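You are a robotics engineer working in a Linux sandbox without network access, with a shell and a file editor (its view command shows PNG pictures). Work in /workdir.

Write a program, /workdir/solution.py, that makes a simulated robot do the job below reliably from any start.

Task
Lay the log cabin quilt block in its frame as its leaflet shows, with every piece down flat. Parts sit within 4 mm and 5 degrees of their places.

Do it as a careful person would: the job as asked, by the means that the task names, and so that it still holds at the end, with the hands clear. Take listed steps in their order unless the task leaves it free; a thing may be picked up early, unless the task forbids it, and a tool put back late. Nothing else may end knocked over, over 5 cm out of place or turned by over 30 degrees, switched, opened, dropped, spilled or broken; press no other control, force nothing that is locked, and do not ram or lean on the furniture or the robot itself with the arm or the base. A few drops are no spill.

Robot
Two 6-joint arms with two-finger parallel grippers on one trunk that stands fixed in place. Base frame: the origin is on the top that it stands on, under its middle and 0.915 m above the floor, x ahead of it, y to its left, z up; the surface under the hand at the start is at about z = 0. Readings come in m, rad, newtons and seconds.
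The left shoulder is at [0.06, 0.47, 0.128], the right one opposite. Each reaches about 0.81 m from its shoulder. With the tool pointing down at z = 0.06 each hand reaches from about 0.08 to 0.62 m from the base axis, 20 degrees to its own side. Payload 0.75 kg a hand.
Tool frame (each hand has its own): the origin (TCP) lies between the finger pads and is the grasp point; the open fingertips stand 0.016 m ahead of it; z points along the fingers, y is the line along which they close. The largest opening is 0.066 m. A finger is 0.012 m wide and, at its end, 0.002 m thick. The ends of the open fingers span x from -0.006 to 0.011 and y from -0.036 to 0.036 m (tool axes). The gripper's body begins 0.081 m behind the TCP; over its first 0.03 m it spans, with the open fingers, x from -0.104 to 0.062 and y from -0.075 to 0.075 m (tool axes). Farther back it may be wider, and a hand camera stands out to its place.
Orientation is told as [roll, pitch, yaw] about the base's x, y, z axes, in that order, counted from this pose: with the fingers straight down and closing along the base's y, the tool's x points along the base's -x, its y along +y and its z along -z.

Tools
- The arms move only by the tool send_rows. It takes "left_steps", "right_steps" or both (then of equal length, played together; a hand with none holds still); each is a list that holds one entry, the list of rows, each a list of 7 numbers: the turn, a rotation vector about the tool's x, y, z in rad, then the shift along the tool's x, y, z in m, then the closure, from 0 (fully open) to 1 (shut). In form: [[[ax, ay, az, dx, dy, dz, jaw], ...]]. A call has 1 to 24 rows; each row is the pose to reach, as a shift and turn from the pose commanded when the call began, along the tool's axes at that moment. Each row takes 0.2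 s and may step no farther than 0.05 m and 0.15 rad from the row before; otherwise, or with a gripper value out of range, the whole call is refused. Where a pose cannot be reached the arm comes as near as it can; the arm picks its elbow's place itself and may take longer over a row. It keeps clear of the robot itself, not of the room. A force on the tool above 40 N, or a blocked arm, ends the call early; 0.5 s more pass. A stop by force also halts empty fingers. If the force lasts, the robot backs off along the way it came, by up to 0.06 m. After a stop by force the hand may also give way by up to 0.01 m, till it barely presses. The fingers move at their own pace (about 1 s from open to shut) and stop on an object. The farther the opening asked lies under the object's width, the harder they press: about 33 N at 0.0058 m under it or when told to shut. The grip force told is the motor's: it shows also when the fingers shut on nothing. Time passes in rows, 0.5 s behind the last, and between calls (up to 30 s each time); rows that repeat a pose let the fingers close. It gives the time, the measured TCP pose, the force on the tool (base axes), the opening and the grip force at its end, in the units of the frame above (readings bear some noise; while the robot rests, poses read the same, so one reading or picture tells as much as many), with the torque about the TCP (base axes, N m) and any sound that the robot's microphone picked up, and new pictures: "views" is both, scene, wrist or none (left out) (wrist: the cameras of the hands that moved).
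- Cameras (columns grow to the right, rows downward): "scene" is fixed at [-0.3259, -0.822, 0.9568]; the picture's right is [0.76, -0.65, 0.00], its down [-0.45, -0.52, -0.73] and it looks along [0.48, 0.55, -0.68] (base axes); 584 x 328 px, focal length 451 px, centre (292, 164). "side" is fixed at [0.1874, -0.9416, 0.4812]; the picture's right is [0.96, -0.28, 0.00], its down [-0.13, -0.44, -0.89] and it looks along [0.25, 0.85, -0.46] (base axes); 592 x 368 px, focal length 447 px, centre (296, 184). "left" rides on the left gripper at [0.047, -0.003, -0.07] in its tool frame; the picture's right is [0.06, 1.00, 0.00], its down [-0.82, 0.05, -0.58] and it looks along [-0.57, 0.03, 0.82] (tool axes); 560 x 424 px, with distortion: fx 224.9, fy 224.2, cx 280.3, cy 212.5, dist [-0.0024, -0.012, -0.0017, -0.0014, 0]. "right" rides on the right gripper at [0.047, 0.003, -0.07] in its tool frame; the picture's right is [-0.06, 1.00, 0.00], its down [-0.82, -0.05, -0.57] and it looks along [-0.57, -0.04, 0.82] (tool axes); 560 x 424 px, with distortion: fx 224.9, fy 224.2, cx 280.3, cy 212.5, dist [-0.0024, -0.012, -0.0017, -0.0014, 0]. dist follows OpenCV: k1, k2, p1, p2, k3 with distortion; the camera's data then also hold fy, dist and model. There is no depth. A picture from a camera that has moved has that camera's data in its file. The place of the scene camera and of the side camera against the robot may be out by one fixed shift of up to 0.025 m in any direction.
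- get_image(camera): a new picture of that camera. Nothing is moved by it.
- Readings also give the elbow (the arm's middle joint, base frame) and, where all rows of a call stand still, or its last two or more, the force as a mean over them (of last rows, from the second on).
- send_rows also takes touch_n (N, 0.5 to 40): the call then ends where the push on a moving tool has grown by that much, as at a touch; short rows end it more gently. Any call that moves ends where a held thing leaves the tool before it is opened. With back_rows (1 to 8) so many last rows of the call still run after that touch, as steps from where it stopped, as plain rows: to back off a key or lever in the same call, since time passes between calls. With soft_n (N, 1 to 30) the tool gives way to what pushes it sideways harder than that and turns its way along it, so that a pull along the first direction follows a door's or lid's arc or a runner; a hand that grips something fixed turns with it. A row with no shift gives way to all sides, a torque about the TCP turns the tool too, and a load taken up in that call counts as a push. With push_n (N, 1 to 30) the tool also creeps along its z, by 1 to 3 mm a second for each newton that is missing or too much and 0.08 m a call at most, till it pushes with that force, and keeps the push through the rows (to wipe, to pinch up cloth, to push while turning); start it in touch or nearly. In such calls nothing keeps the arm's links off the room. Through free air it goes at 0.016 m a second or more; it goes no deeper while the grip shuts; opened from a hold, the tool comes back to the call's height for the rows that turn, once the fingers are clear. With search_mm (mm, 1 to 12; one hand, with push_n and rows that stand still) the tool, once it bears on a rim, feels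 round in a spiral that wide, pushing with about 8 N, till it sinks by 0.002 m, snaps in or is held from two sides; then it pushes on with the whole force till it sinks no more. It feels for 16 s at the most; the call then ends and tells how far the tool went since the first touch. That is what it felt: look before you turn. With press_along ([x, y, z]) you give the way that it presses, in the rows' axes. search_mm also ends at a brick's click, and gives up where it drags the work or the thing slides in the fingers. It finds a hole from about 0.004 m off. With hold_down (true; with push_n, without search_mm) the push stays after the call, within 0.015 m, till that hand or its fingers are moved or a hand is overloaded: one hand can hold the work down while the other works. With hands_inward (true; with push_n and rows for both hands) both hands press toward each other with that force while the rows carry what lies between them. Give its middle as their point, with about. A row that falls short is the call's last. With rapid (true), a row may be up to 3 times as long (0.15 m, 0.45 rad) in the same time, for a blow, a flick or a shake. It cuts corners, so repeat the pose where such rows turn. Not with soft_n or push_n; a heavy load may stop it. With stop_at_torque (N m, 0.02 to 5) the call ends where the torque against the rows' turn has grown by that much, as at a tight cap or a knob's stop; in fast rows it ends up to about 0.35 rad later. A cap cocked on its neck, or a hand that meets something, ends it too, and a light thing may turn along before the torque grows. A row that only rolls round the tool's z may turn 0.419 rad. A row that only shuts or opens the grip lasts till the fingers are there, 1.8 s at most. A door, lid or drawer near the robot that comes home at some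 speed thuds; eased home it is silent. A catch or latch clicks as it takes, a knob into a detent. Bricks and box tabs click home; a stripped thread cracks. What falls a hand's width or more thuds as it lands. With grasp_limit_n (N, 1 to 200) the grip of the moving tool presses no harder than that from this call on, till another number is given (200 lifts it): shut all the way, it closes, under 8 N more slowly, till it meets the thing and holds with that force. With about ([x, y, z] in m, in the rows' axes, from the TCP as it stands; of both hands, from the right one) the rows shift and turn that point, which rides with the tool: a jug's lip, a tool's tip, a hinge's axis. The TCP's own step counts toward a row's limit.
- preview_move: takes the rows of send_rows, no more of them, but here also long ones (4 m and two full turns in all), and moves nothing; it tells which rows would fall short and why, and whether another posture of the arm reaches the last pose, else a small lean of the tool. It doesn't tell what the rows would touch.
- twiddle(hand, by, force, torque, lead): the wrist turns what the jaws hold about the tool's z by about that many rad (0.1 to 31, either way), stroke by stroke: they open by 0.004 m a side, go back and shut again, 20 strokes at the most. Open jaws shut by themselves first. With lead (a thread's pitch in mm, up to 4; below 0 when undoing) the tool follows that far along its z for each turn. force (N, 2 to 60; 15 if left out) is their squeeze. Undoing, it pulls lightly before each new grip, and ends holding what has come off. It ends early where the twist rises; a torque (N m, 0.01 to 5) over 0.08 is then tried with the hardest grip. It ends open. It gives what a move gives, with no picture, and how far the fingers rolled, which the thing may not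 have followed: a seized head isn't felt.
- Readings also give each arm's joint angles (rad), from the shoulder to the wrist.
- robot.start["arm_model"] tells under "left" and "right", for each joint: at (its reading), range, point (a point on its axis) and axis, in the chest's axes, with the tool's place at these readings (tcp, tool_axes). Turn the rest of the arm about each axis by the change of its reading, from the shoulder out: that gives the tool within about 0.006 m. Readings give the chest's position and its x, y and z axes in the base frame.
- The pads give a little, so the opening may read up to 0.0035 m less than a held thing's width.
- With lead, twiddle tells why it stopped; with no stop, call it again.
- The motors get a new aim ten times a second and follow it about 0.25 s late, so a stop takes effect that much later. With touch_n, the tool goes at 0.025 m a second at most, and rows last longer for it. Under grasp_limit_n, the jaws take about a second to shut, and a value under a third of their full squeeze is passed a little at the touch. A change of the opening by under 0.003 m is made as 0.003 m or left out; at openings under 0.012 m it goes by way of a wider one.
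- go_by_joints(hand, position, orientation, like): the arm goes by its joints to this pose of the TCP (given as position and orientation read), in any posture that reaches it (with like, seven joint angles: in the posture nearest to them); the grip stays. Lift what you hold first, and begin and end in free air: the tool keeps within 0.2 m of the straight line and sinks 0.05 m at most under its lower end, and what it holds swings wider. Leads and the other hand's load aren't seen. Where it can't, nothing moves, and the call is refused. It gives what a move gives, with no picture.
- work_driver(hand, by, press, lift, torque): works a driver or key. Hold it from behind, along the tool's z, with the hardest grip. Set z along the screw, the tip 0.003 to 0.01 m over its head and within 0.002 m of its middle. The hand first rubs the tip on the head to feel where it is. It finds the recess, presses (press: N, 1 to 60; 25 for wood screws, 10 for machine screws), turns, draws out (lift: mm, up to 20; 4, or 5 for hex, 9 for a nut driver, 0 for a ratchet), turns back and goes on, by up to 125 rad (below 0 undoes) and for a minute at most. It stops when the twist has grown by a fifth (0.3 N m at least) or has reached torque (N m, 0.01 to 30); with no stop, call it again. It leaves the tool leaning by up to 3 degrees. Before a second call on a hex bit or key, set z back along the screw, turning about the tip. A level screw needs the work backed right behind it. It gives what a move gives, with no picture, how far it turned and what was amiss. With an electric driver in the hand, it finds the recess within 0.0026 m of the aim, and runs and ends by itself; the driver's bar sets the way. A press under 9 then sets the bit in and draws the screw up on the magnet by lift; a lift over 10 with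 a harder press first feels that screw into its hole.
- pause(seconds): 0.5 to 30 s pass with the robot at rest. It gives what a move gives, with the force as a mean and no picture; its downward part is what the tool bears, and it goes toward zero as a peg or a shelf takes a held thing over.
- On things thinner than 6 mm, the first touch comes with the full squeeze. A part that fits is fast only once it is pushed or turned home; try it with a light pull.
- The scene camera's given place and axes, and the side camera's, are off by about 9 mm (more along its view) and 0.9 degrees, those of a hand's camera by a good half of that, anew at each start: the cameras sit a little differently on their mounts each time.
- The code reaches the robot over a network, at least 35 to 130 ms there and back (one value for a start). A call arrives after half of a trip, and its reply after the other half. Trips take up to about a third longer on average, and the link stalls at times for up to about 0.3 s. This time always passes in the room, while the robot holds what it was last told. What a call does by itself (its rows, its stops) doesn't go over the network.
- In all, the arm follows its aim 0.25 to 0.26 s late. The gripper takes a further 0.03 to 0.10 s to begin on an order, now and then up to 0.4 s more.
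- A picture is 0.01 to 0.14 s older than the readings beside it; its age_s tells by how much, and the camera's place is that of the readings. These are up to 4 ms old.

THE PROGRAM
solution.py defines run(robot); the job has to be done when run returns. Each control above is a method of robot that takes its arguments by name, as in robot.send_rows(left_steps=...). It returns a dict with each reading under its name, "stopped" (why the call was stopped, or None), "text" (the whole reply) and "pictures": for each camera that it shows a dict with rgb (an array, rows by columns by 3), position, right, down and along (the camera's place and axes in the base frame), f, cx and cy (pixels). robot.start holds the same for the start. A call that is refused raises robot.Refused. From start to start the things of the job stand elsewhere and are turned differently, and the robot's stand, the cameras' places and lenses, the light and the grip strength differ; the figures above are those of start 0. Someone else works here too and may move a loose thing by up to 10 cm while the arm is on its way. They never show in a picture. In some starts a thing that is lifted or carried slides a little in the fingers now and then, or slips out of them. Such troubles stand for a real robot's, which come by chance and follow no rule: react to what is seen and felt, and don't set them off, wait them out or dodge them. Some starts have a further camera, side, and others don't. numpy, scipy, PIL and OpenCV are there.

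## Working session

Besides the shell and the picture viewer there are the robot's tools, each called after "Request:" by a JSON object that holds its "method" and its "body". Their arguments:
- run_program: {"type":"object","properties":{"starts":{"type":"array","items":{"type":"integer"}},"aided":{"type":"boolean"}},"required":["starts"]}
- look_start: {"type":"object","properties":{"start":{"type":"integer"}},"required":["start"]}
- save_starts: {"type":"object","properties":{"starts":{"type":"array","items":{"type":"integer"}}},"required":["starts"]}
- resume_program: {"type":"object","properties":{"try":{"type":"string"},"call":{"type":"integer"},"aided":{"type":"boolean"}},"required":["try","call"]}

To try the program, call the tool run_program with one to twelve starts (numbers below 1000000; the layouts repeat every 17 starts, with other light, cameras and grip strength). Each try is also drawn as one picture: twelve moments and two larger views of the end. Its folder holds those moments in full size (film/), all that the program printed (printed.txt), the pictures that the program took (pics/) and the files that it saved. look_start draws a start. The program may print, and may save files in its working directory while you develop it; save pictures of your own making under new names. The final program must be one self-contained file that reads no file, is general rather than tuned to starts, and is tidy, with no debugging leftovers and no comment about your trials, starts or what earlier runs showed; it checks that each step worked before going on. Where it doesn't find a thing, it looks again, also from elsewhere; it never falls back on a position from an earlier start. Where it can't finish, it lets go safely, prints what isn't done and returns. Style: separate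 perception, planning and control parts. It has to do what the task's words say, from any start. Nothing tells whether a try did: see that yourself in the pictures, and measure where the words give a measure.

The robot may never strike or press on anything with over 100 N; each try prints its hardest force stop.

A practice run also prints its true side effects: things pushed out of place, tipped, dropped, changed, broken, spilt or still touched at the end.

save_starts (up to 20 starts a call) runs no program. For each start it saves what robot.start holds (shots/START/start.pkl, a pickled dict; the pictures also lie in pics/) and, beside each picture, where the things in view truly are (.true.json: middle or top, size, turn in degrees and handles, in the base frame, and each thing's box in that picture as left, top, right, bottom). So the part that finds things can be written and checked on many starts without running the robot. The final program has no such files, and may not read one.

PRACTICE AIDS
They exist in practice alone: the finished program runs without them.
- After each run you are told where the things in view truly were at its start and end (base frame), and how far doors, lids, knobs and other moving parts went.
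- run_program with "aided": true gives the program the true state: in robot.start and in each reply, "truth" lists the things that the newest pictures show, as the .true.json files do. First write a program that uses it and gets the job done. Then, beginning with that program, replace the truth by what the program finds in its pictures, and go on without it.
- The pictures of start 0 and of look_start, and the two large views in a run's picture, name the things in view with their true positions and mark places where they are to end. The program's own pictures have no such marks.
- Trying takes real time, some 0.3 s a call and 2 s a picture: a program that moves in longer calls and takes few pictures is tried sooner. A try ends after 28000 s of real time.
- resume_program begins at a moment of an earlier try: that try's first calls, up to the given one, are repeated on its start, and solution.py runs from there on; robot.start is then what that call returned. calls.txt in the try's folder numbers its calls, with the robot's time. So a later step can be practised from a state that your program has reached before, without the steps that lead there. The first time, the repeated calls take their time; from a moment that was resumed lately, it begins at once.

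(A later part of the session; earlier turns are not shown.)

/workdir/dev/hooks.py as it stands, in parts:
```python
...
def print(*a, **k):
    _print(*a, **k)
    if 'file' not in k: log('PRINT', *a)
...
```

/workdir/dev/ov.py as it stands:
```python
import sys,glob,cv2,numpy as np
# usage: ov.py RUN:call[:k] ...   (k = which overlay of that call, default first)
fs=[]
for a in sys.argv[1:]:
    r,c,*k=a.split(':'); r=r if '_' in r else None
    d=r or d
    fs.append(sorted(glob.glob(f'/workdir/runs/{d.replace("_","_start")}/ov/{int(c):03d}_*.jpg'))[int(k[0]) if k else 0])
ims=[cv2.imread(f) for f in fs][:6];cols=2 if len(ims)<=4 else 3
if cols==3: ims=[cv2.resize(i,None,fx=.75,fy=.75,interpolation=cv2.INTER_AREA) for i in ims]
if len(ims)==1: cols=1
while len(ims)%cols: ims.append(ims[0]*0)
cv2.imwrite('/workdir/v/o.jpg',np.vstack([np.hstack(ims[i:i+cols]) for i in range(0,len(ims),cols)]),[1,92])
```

View /workdir/v/o.jpg

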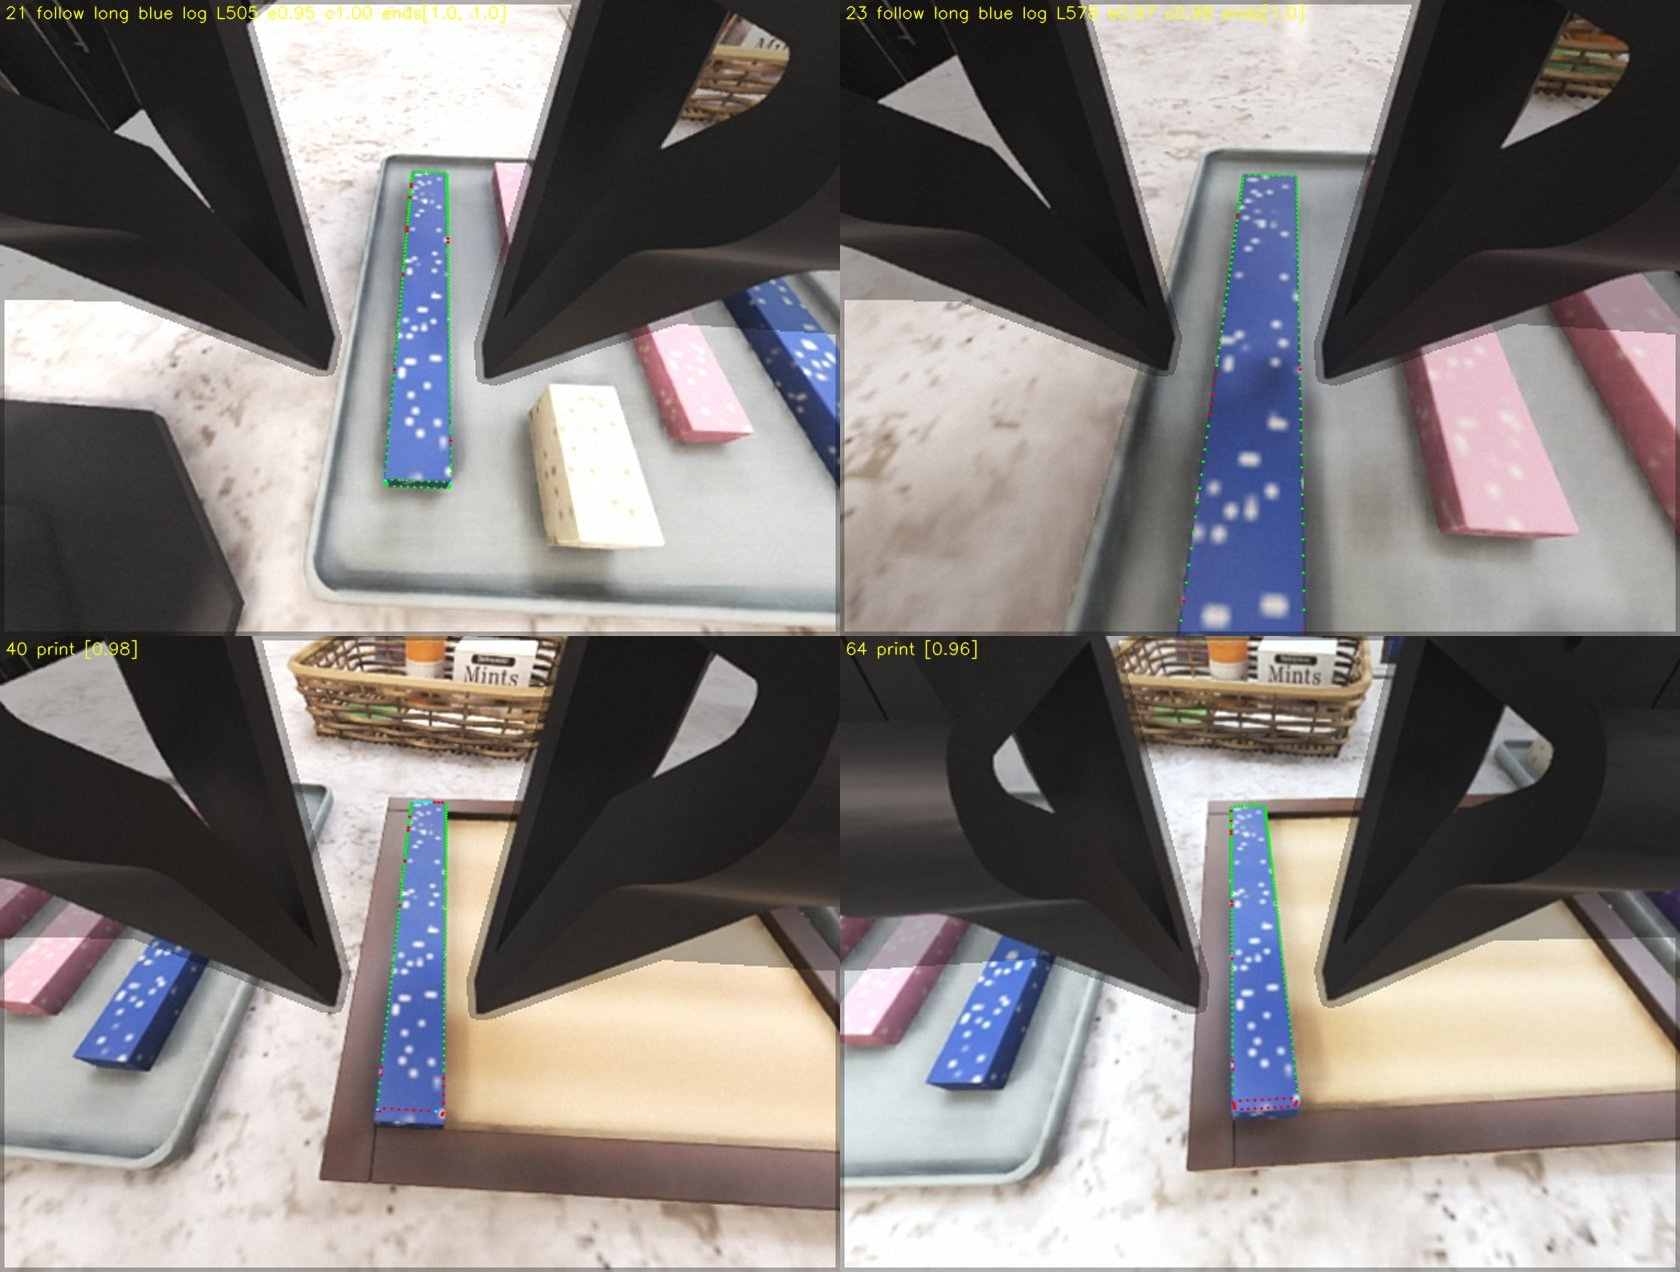

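```bash
cd /workdir && show(){ awk -v a=$2 -v b=$3 '{n=substr($0,2,3)+0; if(n>=a&&n<=b) print}' runs/016_start$1/log.txt | cut -c1-200; echo; }; show 11 97 108; show 12 55 66; show 12 331 336; show 17 45 53
```

```text
[ 97   176]   move r [ 167.5 -163.6   97. ] -3 miss [ 0.7 -0.4  0.1 -0.  -0.1 -0.1] calls 1 op 36.3
[ 98   176]   follow frame True L1583 e0.90 c0.98 ends[1.0, 0.92] rel [ 1.  -0.  -0.1  0.1  0.1 -0. ] chi 1.2 at [222.  -78.1   0. ] -3.2
[ 98   176]   print long pink log [0.91] [ 1.  -0.  -0.9  0.3  0.2  0.1]
[ 98   176]   MISFIT along -0.8 outward [0.1 0.4] up [-0.5 -1.2]
[ 98   176] PICK left short pink log
[ 99   180]   move r [ 240. -370.  300.] 0 miss [ 0.5 -1.4 -0.4 -0.   0.2  0.1] calls 1 op 36.3
[100   183]   move l [238.2 239.   88. ] -10 miss [ 1.9 -1.8 -0.1 -0.  -0.3  0.1] calls 1 op 40.2
[101   183]   follow short pink log False L458 e0.05 c0.00 ends[0.0, 0.0] rel [ 1.9  2.   1.3  0.  -0.  -2.2] chi 0.7 at [285.3 230.2   9.4] -8.1
[101   183]   find_piece short pink log True (array([249.9, 184.3,  11.6]), np.float64(-2.0), np.float64(0.0), np.False_)
[101   183] PRINT Mishap: the short pink log is not where it was.
[101   183] PICK left short pink log
[102   187]   move l [200.2 186.   88. ] -2 miss [ 0.6 -0.1  0.6  0.1 -0.  -0.1] calls 1 op 40.2
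[103   187]   follow short pink log False L454 e0.31 c0.00 ends[0.0, 0.0] rel [ 1.2 -4.7  0.2 -0.   0.  -1.7] chi 1.2 at [248.8 190.4  11.5] -0.2
[103   187]   find_piece short pink log True (array([233.5, 161.9,  11.6]), np.float64(-2.2), np.float64(0.0), np.False_)
[103   187] PRINT Mishap: the short pink log is not where it was.
[103   187] PICK left short pink log
[104   190]   move l [183.8 163.7  88. ] -2 miss [-0.8  0.9  1.6 -0.1 -0.  -0.1] calls 1 op 40.2
[105   190]   follow short pink log True L448 e0.99 c0.87 ends[0.8, 0.99] rel [ 0.2  0.5 -0.4  0.   0.  -0.1] chi 0.2 at [233.2 161.5  12.1] -2.1
[106   192]   move l [233.2 161.5  45.6] -2 miss [ 0.3  1.2 -1.  -0.1 -0.1 -0.2] calls 1 op 40.2
[107   192]   follow short pink log True L526 e1.00 c0.81 ends[0.99] rel [ 0.1 -0.2  0.4 -0.   0.   0. ] chi 0.6 at [233.1 161.6  11.8] -2.1
[108   195]   move l [233.1 161.6  26.3] -2 miss [-0.3 -0.2  0.5  0.  -0.   0. ] calls 1 op 40.2

[ 56   108]   move l [186.6 -97.7  59. ] -101 miss [ 1.1 -0.2  0.7 -0.  -0.1  0.1] calls 4 op 23.2
[ 57   108]   held [0.98]  [-0.2  0.   8.1  0.1  0.   0.1] 
[ 57   108]   follow frame True L193 e0.98 c1.00 ends[1.0] rel [ 0.7 -0.4  0.2  0.   0.   0. ] chi 1.1 at [272.6 -98.3   0. ] -11.3
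[ 58   112]   move l [188.  -92.1  41.2] -101 miss [-1.5  1.5 -3.2  0.4  0.1 -0.2] calls 1 sag 3.0
[ 59   112]   held [0.98]  [-0.2  0.1  8.1  0.3 -0.4  0.1] 
[ 59   112]   follow frame True L230 e0.91 c1.00 ends[1.0] rel [ 0.5 -1.1  0.2  0.   0.   0.3] chi 1.3 at [272.4 -97.7   0. ] -11.6
[ 59   112]   MISFIT along 2.1 outward [-2.5 -2.8] up [-0.7 -0.6]
[ 60   114]   move l [186.4 -92.8  41.2] -102 miss [-1.5  0.2  5.6 -0.1 -0.2 -0.1] calls 1 sag 0.0
[ 60   114] LET_GO
[ 62   116] PRINT Mishap: the short blue log is not in the fingers.
[ 64   123]   move l [132.1 -68.7 180. ] 0 miss [-1.   0.2  2.5 -0.4 -0.2 -0.2] calls 2 op 65.5
[ 65   123]   find_piece short blue log True (array([188.1, -92.9,  21. ]), np.float64(76.0), np.float64(0.0), np.True_)
[ 65   123]   MISFIT along 0.0 outward [-8.4 -1. ] up [-2.5 -2.5]
[ 65   123] PICK right short blue log
[ 66   130]   move l [200. 220. 300.] 0 miss [-1.   0.6 -0.1  0.   0.1 -0.1] calls 1 op 65.5

[331   598]   follow frame True L2700 e0.95 c0.96 ends[1.0, 1.0] rel [-0.2  0.   0.  -0.1 -0.  -0. ] chi 0.9 at [274.  -95.4   0. ] -11.1
[331   598]   print long cream log [0.91] [-0.4  0.3 -1.6  0.1  0.2 -0. ]
[331   598]   MISFIT along -0.5 outward [-0.1 -0.1] up [-1.4 -1.7]
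[331   598] PICK left short cream log
[332   602]   move r [ 240. -370.  300.] 0 miss [-1.5  1.  -0.7  0.   0.   0. ] calls 1 op 36.4
[333   605]   move l [191.1 256.8 102.9] -13 miss [ 0.6 -1.   1.9 -0.1 -0.2 -0. ] calls 1 op 40.3
[334   605]   follow short cream log False L272 e0.24 c0.00 ends[0.0, 0.0] rel [ 3.1 -1.5 -0.3 -0.  -0.  -5. ] chi 0.8 at [188.2 258.7  21.7] -7.7
[334   605]   find_piece short cream log True (array([194. , 225.2,  20.1]), np.float64(-5.5), np.float64(0.0), np.False_)
[334   605] PRINT Mishap: the short cream log is not where it was.
[334   605] PICK left short cream log
[335   609]   move l [194.  225.2 101.6] -5 miss [ 0.5 -1.6  0.4 -0.1 -0.2  0. ] calls 1 op 40.3
[336   609]   follow short cream log True L269 e1.00 c0.99 ends[1.0, 1.0] rel [ 0.5 -0.   0.4  0.   0.  -0.3] chi 0.2 at [193.6 225.3  19.8] -5.2

[ 45    84]   move l [252.5 113.4  25.7] 2 miss [ 0.1 -0.8  0.4 -0.   0.  -0.1] calls 1 op 40.3
[ 47    88]   move l [252.6 112.7  84.5] 2 miss [ 0.3  0.1 -2.1  0.2  0.   0.1] calls 1 op 23.2
[ 47    88] HAND_ON left short blue log
[ 48    90]   move l [199.   -6.4  84.5] -1 miss [-0.1  0.7 -0.3  0.3 -0.   0.2] calls 1 op 23.2
[ 49    90]   held [0.98]  [ 0.1  0.   8.7 -0.2 -0.1  0. ] 
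[ 49    90]   follow frame True L277 e0.97 c1.00 ends[1.0, 0.83] rel [-0.1 -0.   0.1  0.   0.   0. ] chi 0.2 at [ 258.  -100.3    0. ] -0.6
[ 50    93]   move l [258.9  -7.2  73.3] -1 miss [-0.5  0.4 -0.3  0.2  0.2  0.1] calls 1 op 23.2
[ 51    93]   held [0.99]  [ 0.1  0.   8.7 -0.2 -0.1  0. ] 
[ 51    93]   follow frame False L327 e0.49 c0.97 ends[0.75] rel [ 0.2  0.   0.2  0.  -0.  -0. ] chi 0.6 at [ 258.1 -100.1    0. ] -0.6
[ 51    93]   follow frame False L330 e0.57 c0.93 ends[0.75] rel [ 0.9 -0.2 -0.   0.   0.  -0.6] chi 0.3 at [ 258.2 -100.     0. ] 0.0
[ 51    93] PRINT Mishap: the frame is not where it was.
[ 52    96]   move l [190.  50. 250.] 0 miss [ 0.4  0.1 -2.7  0.2  0.1 -0.2] calls 1 op 23.2
[ 53    96]   held [0.98]  [ 0.1  0.   8.8 -0.1 -0.1  0. ] 
[ 53    96]   follow frame True L982 e0.99 c1.00 ends[1.0, 1.0] rel [-8.4 -2.4  0.  -0.   0.   0.6] chi 1.0 at [ 256.5 -101.5    0. ] -0.8
[ 53    96]   find_frame True ['L982 e0.99 c1.00 ends[1.0, 1.0]'] (array([ 256.5, -101.5]), np.float64(-0.8))
[ 53    96] HAND_ON left short blue log
```

```bash
cd /workdir && show(){ awk -v a=$2 -v b=$3 '{n=substr($0,2,3)+0; if(n>=a&&n<=b) print}' runs/016_start$1/log.txt | cut -c1-200; echo; }; show 17 222 231; show 17 322 333;  show 20 264 278; show 15 235 243; show 13 33 46
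```

```text
[222   401]   move r [ 368.2 -359.1   90. ] 7 miss [-0.3 -0.  -0.3 -0.1  0.2  0.1] calls 1 op 23.2
[222   401] INSERT right long yellow log
[223   405]   move r [ 211.2 -160.3   90. ] -1 miss [ 0.6 -0.   0.1 -0.  -0.   0.1] calls 1 op 23.2
[224   405]   held [0.77, 0.78]  [-0.2  0.1 10.1 -0.  -0.5 -0. ] SLID 1.1
[224   405]   follow frame True L1445 e0.84 c0.98 ends[1.0, 0.98] rel [ 0.3 -0.2  0.   0.  -0.  -0. ] chi 1.2 at [ 256.7 -101.1    0. ] -1.0
[225   408]   move r [ 271.3 -161.2   72.9] -1 miss [-0.3 -0.4 -0.2 -0.2  0.1 -0.1] calls 1 op 23.2
[226   408]   held [0.77, 0.77]  [ 0.4  0.1  9.8 -0.1 -2.8  0.1] 
[226   408]   follow frame True L685 e0.87 c0.92 ends[0.75] rel [ 0.2  0.1  0.   0.  -0.1 -0. ] chi 0.8 at [ 256.7 -101.1    0. ] -1.0
[227   412]   move r [ 266.9 -161.2   55.2] -1 miss [ 0.6  0.1  0.5  0.1 -0.2 -0. ] calls 1 sag 0.0
[228   412]   held [0.85]  [-0.4  0.1 10.6 -0.   0.1 -0.1] 
[228   412]   follow frame True L611 e0.95 c0.82 ends[0.95] rel [ 0.1 -0.4 -0.2 -0.  -0.  -0.1] chi 1.0 at [ 256.5 -100.7    0. ] -0.9
[228   412]   MISFIT along 2.1 outward [-4.  -3.4] up [14.1  8.2]
[228   412] PRINT Mishap: the long yellow log does not go down.
[228   412] INSERT right long yellow log
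[229   415]   move r [ 211.2 -159.9   90.5] -1 miss [ 0.  -0.4 -0.2 -0.   0.1 -0.2] calls 1 op 23.2
[230   415]   held [0.77, 0.78]  [ 0.1  0.  10.1 -0.3 -1.4 -0.1] 
[230   415]   follow frame True L1655 e0.90 c0.98 ends[1.0, 0.99] rel [0.1 0.  0.  0.1 0.  0.1] chi 1.3 at [ 256.5 -100.8    0. ] -1.0
[231   419]   move r [ 271.1 -160.9   72.9] -1 miss [-0.6 -1.4  0.1 -0.1  0.1 -0.1] calls 1 op 23.2

[322   573]   held [0.88]  [ 0.7 -0.1 10.7  0.1 -0.5 -0.3] 
[322   573]   follow frame True L1489 e0.92 c0.90 ends[0.96, 1.0] rel [-0.1  0.  -0.   0.1  0.1 -0.1] chi 1.0 at [ 256.1 -100.7    0. ] -1.0
[322   573]   MISFIT along 1.2 outward [-3.7 -3.7] up [17.7 17.5]
[323   576]   move r [ 267.2 -137.    57.2] -1 miss [ 0.3 -1.  -1.1 -0.3  0.1 -0.2] calls 1 sag 1.7
[323   576] LET_GO
[326   580]   move r [ 267.2 -141.5   57.3] -1 miss [-0.4  1.6  2.9  0.5  0.  -0.3] calls 1 sag 0.0
[327   580]   held [0.89]  [-0.4 -0.   5.8  0.2 -1.3 -0.2] 
[327   580]   follow frame True L1402 e0.82 c0.87 ends[0.96, 1.0] rel [ 0.1 -0.3 -0.2  0.   0.   0.1] chi 1.0 at [ 256.1 -100.4    0. ] -1.0
[327   580]   MISFIT along 1.2 outward [-0.1  0. ] up [2.4 3.3]
[327   580] LET_GO
[328   581] CHECK right long cream log
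[329   583]   move r [ 254.  -139.7  113. ] -1 miss [ 0.1 -1.  -0.2  0.  -0.1 -0. ] calls 1 op 36.4
[330   583]   follow frame True L2786 e0.89 c0.96 ends[1.0, 1.0] rel [-0.3  0.5  0.1  0.  -0.  -0.1] chi 0.9 at [ 256.3 -100.8    0. ] -1.0
[330   583]   print long cream log [0.9] [-0.4  1.4 -1.1 -0.   0.1 -0.5]
[330   583]   MISFIT along 1.9 outward [-1.8 -1. ] up [-1.  -1.1]
[330   583] PRINT Mishap: the long cream log does not sit well.
[330   583]   MISFIT along 1.9 outward [-1.8 -1. ] up [-1.  -1.1]
[330   583] PICK right long cream log
[331   586]   move r [ 253.8 -138.5  111.9] -2 miss [-0.6 -1.1  0.2  0.1  0.   0. ] calls 1 op 40.3
[332   586]   follow frame True L2971 e0.88 c0.96 ends[1.0, 1.0] rel [-0.  -0.1  0.1 -0.  -0.1  0. ] chi 1.3 at [ 256.4 -100.8    0. ] -1.0
[332   586]   print long cream log [0.9] [ 0.1 -0.  -0.1  0.  -0.2 -0.2]
[333   588]   move r [ 266.1 -138.8   71.9] -2 miss [ 0.2 -1.4 -0.5 -0.  -0.   0.2] calls 1 op 40.3

[264   475]   move r [288.7 -86.9  69.1] 2 miss [ 0.   0.2 -0.3  0.   0.1 -0.2] calls 1 sag 0.3
[265   475]   held [0.95]  [ 6.3  0.1 11.8  0.2  0.1  0.1] 
[265   475]   follow frame True L1677 e0.85 c0.92 ends[0.93] rel [ 0.  -0.1  0.2 -0.   0.1  0. ] chi 1.0 at [ 294.8 -121.9    0. ] 1.5
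[265   475]   MISFIT along 1.3 outward [-4.  -3.8] up [17.7 17.7]
[266   478]   move r [287.5 -85.8  57.2] 1 miss [-0.4 -0.7 -1.6 -0.2  0.2 -0.1] calls 1 sag 2.0
[266   478] LET_GO
[269   482]   move r [287.5 -81.2  57.2] 1 miss [ 0.5 -2.3 -1.1 -0.5  0.2  0. ] calls 1 sag 3.0
[270   482]   held [0.95]  [ 6.6 -0.   7.   0.5 -0.1 -0.8] 
[270   482]   follow frame True L1532 e0.91 c0.86 ends[0.92] rel [ 0.2  0.1 -0.1  0.   0.  -0.2] chi 0.7 at [ 294.7 -122.     0. ] 1.7
[270   482]   MISFIT along 0.9 outward [-1.9 -0.1] up [-0.2  0.1]
[271   484]   move r [286.9 -80.8  57.2] 3 miss [ 0.8 -1.9  1.5 -0.4  0.2 -0.1] calls 1 sag 1.5
[272   484]   held [0.95]  [ 6.6 -0.   7.   0.5 -0.1 -0.8] 
[272   484]   follow frame True L1577 e0.90 c0.91 ends[0.99] rel [-0.1  0.   0.   0.   0.  -0. ] chi 0.5 at [ 294.8 -122.     0. ] 1.7
[272   484]   MISFIT along 0.5 outward [-0.2 -0.1] up [2.6 2.9]
[272   484] LET_GO
[273   486] CHECK right long green log
[274   488]   move r [269.5 -83.5 113. ] 2 miss [ 0.2  0.5 -1.1  0.2  0.2 -0. ] calls 1 op 36.4
[275   488]   follow frame True L2377 e0.83 c0.95 ends[1.0, 1.0] rel [ 0.2  0.4  0.2 -0.  -0.   0. ] chi 1.0 at [ 294.6 -122.4    0. ] 1.7
[275   488]   print long green log [0.97] [-0.1 -1.5 -0.5  0.1  0.4 -0. ]
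[275   488]   MISFIT along 0.3 outward [-1.5 -1.4] up [-0.9 -0.1]
[275   488] PRINT Mishap: the long green log does not sit well.
[275   488]   MISFIT along 0.3 outward [-1.5 -1.4] up [-0.9 -0.1]
[275   488] PICK right long green log
[276   490]   move r [269.2 -85.3 112.5] 2 miss [ 0.3  2.  -0.9  0.2  0.   0. ] calls 1 op 40.4
[277   490]   follow frame True L2722 e0.86 c0.95 ends[1.0, 1.0] rel [-0.  -0.   0.1 -0.   0.   0. ] chi 0.9 at [ 294.6 -122.4    0. ] 1.6
[277   490]   print long green log [0.97] [ 0.1 -0.1  0.  -0.2 -0.  -0.1]
[278   492]   move r [294.3 -84.6  72.5] 2 miss [-0.6  0.  -1.1  0.   0.3  0.2] calls 1 op 40.4

[235   442]   move r [ 394.1 -437.    90. ] 0 miss [-0.8  0.4 -2.1  0.1  0.3  0.1] calls 1 op 23.3
[235   442] INSERT right long purple log
[236   447]   move r [181.3 -15.6  90. ] 3 miss [-1.2 -1.5 -1.6 -0.1  0.  -0.2] calls 1 op 23.3
[237   447]   held [0.98]  [ 0.2  0.  11.2  0.1 -0.1 -0. ] 
[237   447]   follow frame True L2071 e0.86 c0.91 ends[0.98, 1.0] rel [-0.3 -0.4 -0.1  0.  -0.1  0. ] chi 1.2 at [246.8 -71.6   0. ] 3.2
[238   450]   move r [241.6 -12.1  67.8] 3 miss [-0.8 -0.  -0.8 -0.1 -0.   0.1] calls 1 op 23.3
[239   450]   held [0.98]  [ 0.2  0.1 11.2  0.1 -0.1 -0. ] 
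[239   450]   follow frame True L735 e0.66 c0.90 ends[0.66] rel [ 0.2  0.3  0.3  0.  -0.   0. ] chi 1.3 at [246.9 -71.7   0. ] 3.2
[240   454]   move r [245.2 -12.   53.8] 3 miss [-0.2 -0.5 -1.3 -0.1  0.3 -0. ] calls 1 sag 1.3
[241   454]   held [0.98]  [ 0.2  0.  11.2  0.1 -0.1 -0.1] 
[241   454]   follow frame False L898 e0.49 c0.97 ends[0.82] rel [-0.4 -1.8 -0.1  0.   0.   0.3] chi 2.4 at [246.8 -70.    0. ] 2.8
[241   454]   follow frame False L907 e0.58 c0.95 ends[0.83] rel [-0.6 -2.  -0.   0.  -0.   0.5] chi 0.6 at [246.9 -69.6   0. ] 2.7
[241   454] PRINT Mishap: the frame is not where it was.
[242   458]   move r [190. -50. 250.] 0 miss [ 0.2 -0.4 -2.  -0.2  0.1  0.2] calls 1 op 23.3
[243   458]   held [0.96]  [ 0.2  0.1 11.3  0.1 -0.  -0.1] 
[243   458]   follow frame True L1274 e0.89 c1.00 ends[1.0, 1.0] rel [-4.5  0.5  0.2 -0.   0.   1.8] chi 1.5 at [247.  -71.8   0. ] 3.2
[243   458]   find_frame True ['L1274 e0.89 c1.00 ends[1.0, 1.0]'] (array([247. , -71.8]), np.float64(3.2))
[243   458] INSERT right long purple log

[ 33    68]   move l [296.   -1.7  41.2] -1 miss [-1.9 -1.2 -0.3  0.   0.3 -0.1] calls 1 sag 0.3
[ 34    68]   held [0.98]  [-0.8  0.1  8.8  0.2 -0.   0.2] 
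[ 34    68]   follow frame True L222 e0.87 c0.88 ends[0.35, 0.37] rel [-0.1 -0.  -0.1 -0.   0.  -0. ] chi 0.4 at [291.6 -85.8   0. ] -1.0
[ 34    68]   MISFIT along 0.1 outward [-5.5 -5. ] up [2.1 3.2]
[ 35    70]   move l [293.9  -0.7  41.2] -1 miss [ 0.1  0.4 -1.6  0.1  0.1 -0.2] calls 1 sag 1.9
[ 35    70] LET_GO
[ 38    75]   move l [294.    4.   41.2] -1 miss [-0.5 -1.   1.7 -0.2 -0.   0.1] calls 1 sag 0.2
[ 39    75]   held [0.98]  [-0.8  0.1  7.1  0.3  0.2 -0. ] 
[ 39    75]   follow frame True L225 e0.89 c0.89 ends[0.43, 0.33] rel [-0.2 -0.  -0.  -0.   0.   0. ] chi 0.3 at [291.8 -85.8   0. ] -1.0
[ 39    75]   MISFIT along -0.7 outward [0.3 0.8] up [2.3 3.6]
[ 39    75] LET_GO
[ 40    76] CHECK left long blue log
[ 41    79]   move l [217.9   4.5  97. ] -1 miss [ 0.9  1.  -0.4  0.3 -0.   0.1] calls 1 op 36.5
[ 42    79]   follow frame True L1047 e0.90 c0.96 ends[0.72, 1.0] rel [ 0.3 -0.6 -0.2  0.1 -0.1  0. ] chi 1.0 at [291.4 -85.3   0. ] -1.1
[ 42    79]   print long blue log [0.97] [-1.5 -1.3  1.  -0.1  0.6 -0. ]
[ 42    79]   MISFIT along -2.1 outward [-1.1 -0.8] up [0. 2.]
[ 42    79] PRINT Mishap: the long blue log does not sit well.
[ 42    79]   MISFIT along -2.1 outward [-1.1 -0.8] up [0. 2.]
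[ 42    79] PICK right long blue log
[ 43    83]   move l [200. 220. 300.] 0 miss [-0.1  1.4 -0.2  0.1 -0.   0. ] calls 1 op 36.5
[ 44    87]   move r [216.3   3.6  98. ] -1 miss [-0.4 -0.7  0.2 -0.  -0.1  0.1] calls 1 op 41.0
[ 45    87]   follow frame True L1367 e0.96 c0.93 ends[0.96, 1.0] rel [ 4.3 -6.5 -0.7  0.1  0.1 -0.6] chi 2.2 at [291.3 -82.2   0. ] -1.1
[ 45    87]   print long blue log [0.98] [-0.3  2.8  0.5  0.2  0.1  0.1]
[ 46    90]   move r [291.2   4.8  58.5] -1 miss [-0.6 -0.5 -0.3 -0.   0.1 -0. ] calls 1 op 41.0
```

```bash
cd /workdir && show(){ awk -v a=$2 -v b=$3 '{n=substr($0,2,3)+0; if(n>=a&&n<=b) print}' runs/016_start$1/log.txt | cut -c1-200; echo; }; show 24 128 160; ls runs/016_start24; python3 dev/ov.py 016_24:135 :137 :139 :145 :147 :159 2>&1
```

```text
[129   242]   move r [256.5  20.9  52.4] -2 miss [ 0.3  0.1 -0.6 -0.1  0.1  0.1] calls 5 op 40.3
[131   246]   move r [256.9  21.   83.5] -2 miss [ 0.3  0.8 -1.6 -0.1 -0.  -0. ] calls 1 op 23.2
[131   246] INSERT right short pink log
[132   250] REPLY stopped in row 16 (right hand): the held thing left the tool; the commanded pose is now the measured one ['t: 249.8', "right joints allow a turn about the tool's z of: [3.316, -2.618
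[132   250] PRINT Mishap: the right arm stopped: stopped in row 16 (right hand): the held thing left the tool; the commanded pose is now the measured one.
[134   255]   move r [ 272.2 -111.3  180. ] 0 miss [ 0.5  0.4  0.5 -0.   0.1 -0.1] calls 1 op 66.1
[135   255]   find_piece short pink log False False
[135   255] SEARCH short pink log
[136   260]   move r [ 160. -220.  220.] 0 miss [ 0.2  2.9  0.9  0.2 -0.1 -0.1] calls 1 op 66.1
[137   260]   find_piece short pink log False False
[138   267]   move r [ 290. -220.  220.] 0 miss [-0.3  0.4 -2.  -0.2  0.1  0.1] calls 1 op 66.1
[139   267]   find_piece short pink log False False
[140   274]   move r [ 320. -400.  220.] 0 miss [ 0.2  2.3  0.8  0.2 -0.1  0.1] calls 1 op 66.1
[141   274]   find_piece long cream log True (array([ 434.2, -313.9,   19.6]), np.float64(-11.4), np.float64(0.0), np.False_)
[141   274]   find_piece short pink log False False
[142   280]   move r [ 190. -420.  220.] 0 miss [ 2.4 -0.5  1.9  0.1 -0.3 -0.2] calls 1 op 66.1
[143   280]   find_piece long yellow log True (array([ 396.7, -368.1,   18.2]), np.float64(-11.8), np.float64(0.0), np.False_)
[143   280]   find_piece short yellow log True (array([ 269.2, -401.5,   16. ]), np.float64(-11.9), np.float64(0.0), np.False_)
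[143   280]   find_piece short pink log False False
[144   288]   move r [170. -50. 220.] 0 miss [ 0.2  0.2  0.5 -0.1  0.1 -0.2] calls 1 op 66.1
[145   288]   find_piece short pink log False False
[146   293]   move r [280. -60. 220.] 0 miss [-0.7  0.1  2.   0.   0.   0.2] calls 1 op 66.1
[147   293]   find_piece short pink log False False
[148   300]   move r [ 240. -370.  300.] 0 miss [-1.4  0.2  1.3  0.1 -0.1  0.1] calls 1 op 66.1
[149   302]   move l [160. 220. 220.] 0 miss [-2.  -1.3 -1.3  0.   0.  -0.3] calls 1 op 66.1
[150   302]   find_piece short pink log False False
[151   308]   move l [290. 220. 220.] 0 miss [-1.8 -0.8 -1.9  0.1  0.1 -0.4] calls 1 op 66.1
[152   308]   find_piece short pink log False False
[153   314]   move l [320. 400. 220.] 0 miss [ 1.7 -1.5 -1.1  0.2  0.  -0.3] calls 1 op 66.1
[154   314]   find_piece short pink log False False
[155   318]   move l [190. 420. 220.] 0 miss [ 0.4 -0.2 -0.1 -0.1 -0.1 -0.3] calls 1 op 66.1
[156   318]   find_piece short pink log False False
[157   325]   move l [170.  50. 220.] 0 miss [-1.1 -1.1 -1.3  0.1  0.  -0.4] calls 1 op 66.1
[158   325]   find_piece short pink log False False
[159   330]   move l [280.  60. 220.] 0 miss [-0.5  0.8 -0.6 -0.1 -0.  -0.3] calls 1 op 66.1
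[160   330]   find_piece short pink log False False
[160   330] PRINT Not done, as the short pink log is not to be found.  Not laid: short pink log, long purple log, short purple log, long yellow log, short yellow log, long green log, short green log, 

calls.txt
film
film.png
log.txt
ov
pics
printed.txt
replies.pkl
snaps.pkl
solution.py
Traceback (most recent call last):
  File "/workdir/dev/ov.py", line 7, in <module>
    fs.append(sorted(glob.glob(f'/workdir/runs/{d.replace("_","_start")}/ov/{int(c):03d}_*.jpg'))[int(k[0]) if k else 0])
              ~~~~~~~~~~~~~~~~~~~~~~~~~~~~~~~~~~~~~~~~~~~~~~~~~~~~~~~~~~~~~~~~~~~~~~~~~~~~~~~~~~~^^^^^^^^^^^^^^^^^^^^^^^
IndexError: list index out of range
```

View /workdir/v/o.jpg

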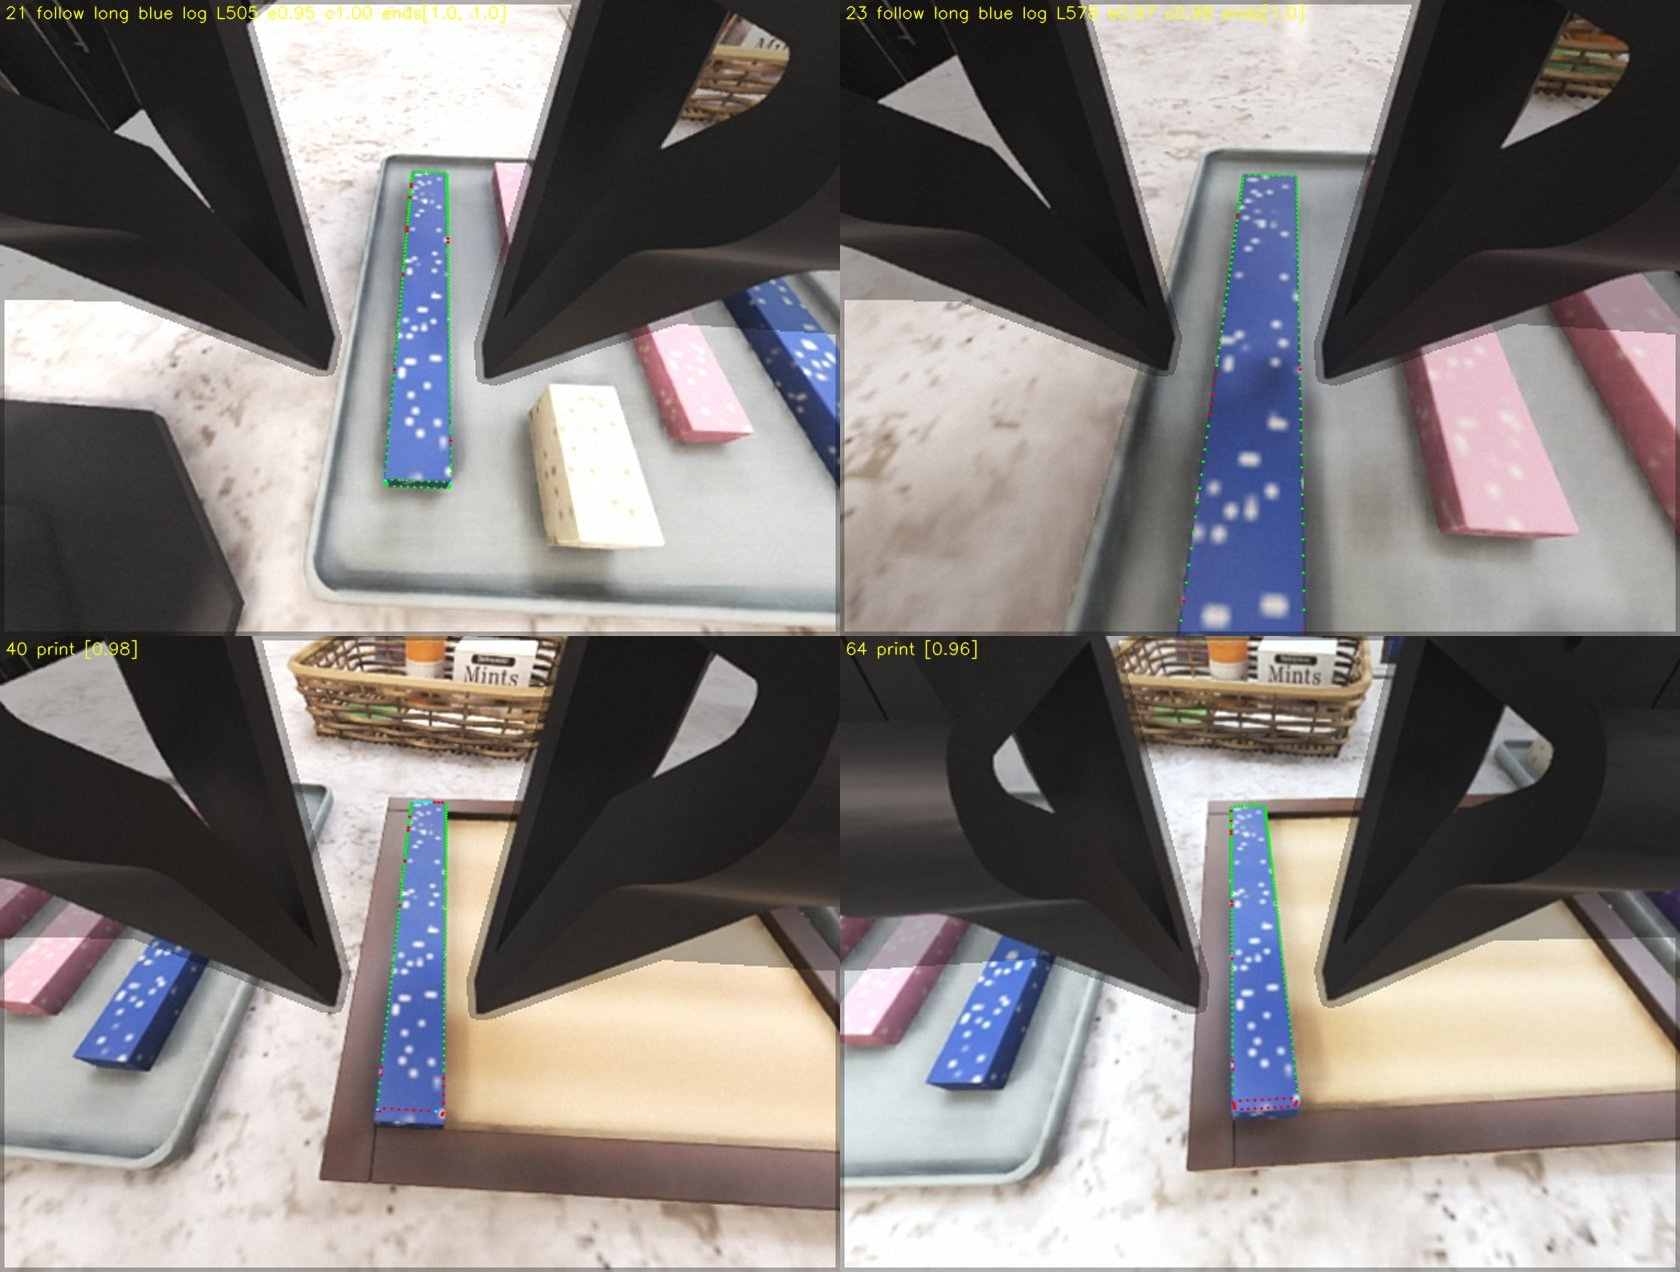

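```bash
cd /workdir && python3 dev/ov.py 016_24:135 :137 :145 :147 2>&1
```

```text
(no output)
```

View /workdir/v/o.jpg

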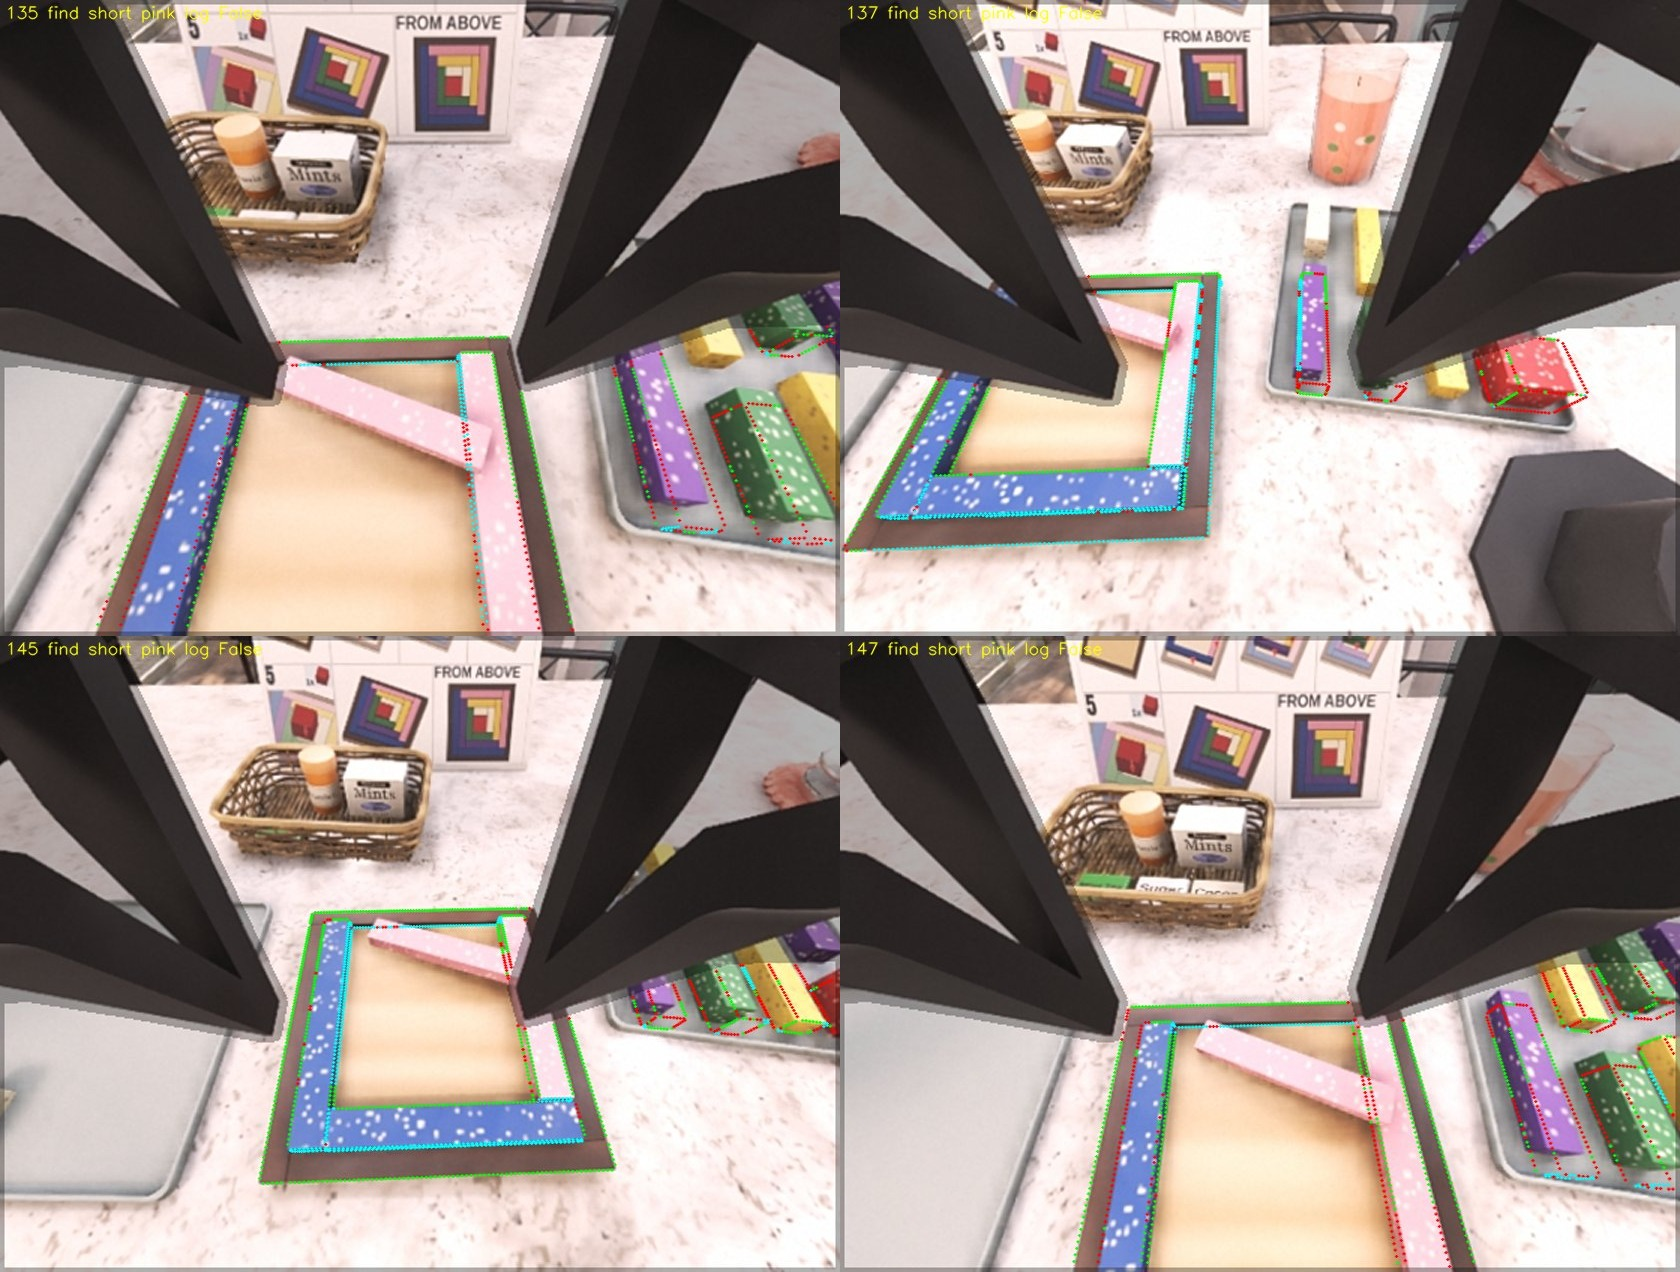

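```bash
cd /workdir && for f in runs/01*/log.txt; do grep -n "REPLY.*left the tool" $f | while IFS=: read n rest; do echo "$f $(echo $rest | cut -c1-60)"; sed -n "$((n-2)),$((n-1))p" $f | cut -c1-120; sed -n "$((n+1)),$((n+8))p" $f | grep "find_piece" | head -1 | cut -c1-170; done; done; grep -c SLID runs/016*/log.txt; python3 - <<'E'
import pickle
s,r=pickle.load(open('/workdir/runs/016_start24/replies.pkl','rb'))
print(r[131][1]['text'])
E
```

```text
runs/013_start3/log.txt [ 51 97] REPLY stopped in row 9 (left hand): the held thing 
[ 47    89]   follow short blue log True L558 e0.98 c0.99 ends[1.0] rel [-0.2  0.2 -0.1  0.   0.  -0.1] chi 0.4 at [235.
[ 49    93]   move l [235.8 141.9  29.1] 10 miss [ 0.4 -0.1 -0.1  0.1  0.   0. ] calls 2 op 41.0
[ 55   102]   find_piece short blue log True (array([237.7, 127.9,  12.3]), np.float64(1.8), np.float64(0.0), np.False_)
runs/014_start10/log.txt [ 26 50] REPLY stopped in row 9 (left hand): the held thing 
[ 23    44]   follow long blue log True L569 e0.96 c0.99 ends[0.87] rel [ 0.2 -3.5  0.1 -0.  -0.   0.1] chi 1.7 at [260.
[ 24    46]   move l [260.3 323.9  27.1] -9 miss [-0.1 -0.1  0.3  0.   0.2  0. ] calls 1 op 40.5
[ 29    53]   find_piece long blue log True (array([260.7, 323.7,  12.5]), np.float64(-9.1), np.float64(0.0), np.False_)
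runs/015_start7/log.txt [ 28 56] REPLY stopped in row 7 (left hand): the held thing 
[ 27    53]   move l [284.5 324.8  84.6] -5 miss [-0.8 -0.1 -0.7 -0.1  0.1 -0. ] calls 1 op 23.5
[ 27    53] INSERT left long blue log
[ 31    59]   find_piece long blue log True (array([265.9, 310.9,  12.6]), np.float64(-4.5), np.float64(0.0), np.False_)
runs/015_start8/log.txt [ 78 133] REPLY stopped in row 8 (right hand): the held thin
[ 74   126]   print short blue log [0.97] [ 0.6  0.1  0.5 -0.2 -0.1  0. ]
[ 76   130]   move r [151.2 -79.8  40.3] 86 miss [-0.5 -0.3 -0.  -0.2 -0.1  0.3] calls 2 op 40.5
[ 81   139]   find_piece short blue log True (array([155.1, -80.8,  21.6]), np.float64(87.1), np.float64(0.0), np.True_)
runs/016_start12/log.txt [379 692] REPLY stopped in row 9 (right hand): the held thin
[376   685]   follow red hearth square True L510 e0.98 c0.91 ends[0.81, 0.84] rel [-0.1 -0.2 -0.2 -0.  -0.   0.2] chi 0.
[377   687]   move r [ 208.8 -493.2   47.9] 0 miss [ 0.2  0.6 -0.  -0.1 -0.1  0. ] calls 1 op 65.5
[382   695]   find_piece red hearth square True (array([ 218.8, -480.8,   21.7]), np.float64(-84.7), np.float64(0.0), np.False_)
runs/016_start13/log.txt [142 258] REPLY stopped in row 9 (left hand): the held thing
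[139   252]   follow short pink log True L527 e1.00 c0.94 ends[1.0] rel [ 0.2 -0.3  0.4 -0.  -0.  -0.1] chi 0.8 at [305.
[140   254]   move l [305.  236.7  25.7] 7 miss [ 0.7 -0.4  0.1 -0.1 -0.3  0.2] calls 1 op 40.3
[145   261]   find_piece short pink log True (array([304.7, 239.9,  11.5]), np.float64(11.4), np.float64(0.0), np.False_)
runs/016_start15/log.txt [102 184] REPLY stopped in row 8 (left hand): the held thing
[101   182] PRINT Mishap: the short blue log does not go down.
[101   182] INSERT left short blue log
[105   190]   find_piece short blue log False False
runs/016_start24/log.txt [132 250] REPLY stopped in row 16 (right hand): the held thi
[131   246]   move r [256.9  21.   83.5] -2 miss [ 0.3  0.8 -1.6 -0.1 -0.  -0. ] calls 1 op 23.2
[131   246] INSERT right short pink log
[135   255]   find_piece short pink log False False
runs/016_start11/log.txt:1
runs/016_start12/log.txt:6
runs/016_start13/log.txt:8
runs/016_start14/log.txt:1
runs/016_start15/log.txt:9
runs/016_start16/log.txt:8
runs/016_start17/log.txt:6
runs/016_start19/log.txt:3
runs/016_start20/log.txt:4
runs/016_start24/log.txt:3
t: 249.8
left_position: [0.1995, 0.2213, 0.2995]
left_orientation: [0.031, 0.016, 0.009]
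left_force: [1.4, -2.3, 2.7]
left_wrist_torque: [0.18, 0.09, -0.02]
left_opening: 0.0364
left_finger_force: 0.1
left_joint angles: [1.059, -0.197, 0.0, 1.55, 0.0, 1.826, 1.068]
left_elbow: [0.0599, 0.4711, 0.4339]
right_position: [0.3142, -0.1063, 0.0836]
right_orientation: [-0.014, 0.024, 1.324]
right_force: [0.5, 0.9, 1.1]
right_wrist_torque: [-0.12, 0.09, 0.02]
right_opening: 0.0174
right_finger_force: 0.1
right_joint angles: [0.97, 0.375, 0.0, 1.543, -0.023, 1.243, -0.347]
right_elbow: [0.154, -0.3327, 0.3848]
right joints allow a turn about the tool's z of: [3.316, -2.618]
chest position: [-0.0, 0.0001, 0.128]
chest axes: [[1.0, 0.0, 0.0], [0.0, 1.0, 0.0], [0.0, 0.0, 1.0]]
stopped in row 16 (right hand): the held thing left the tool; the commanded pose is now the measured one
```

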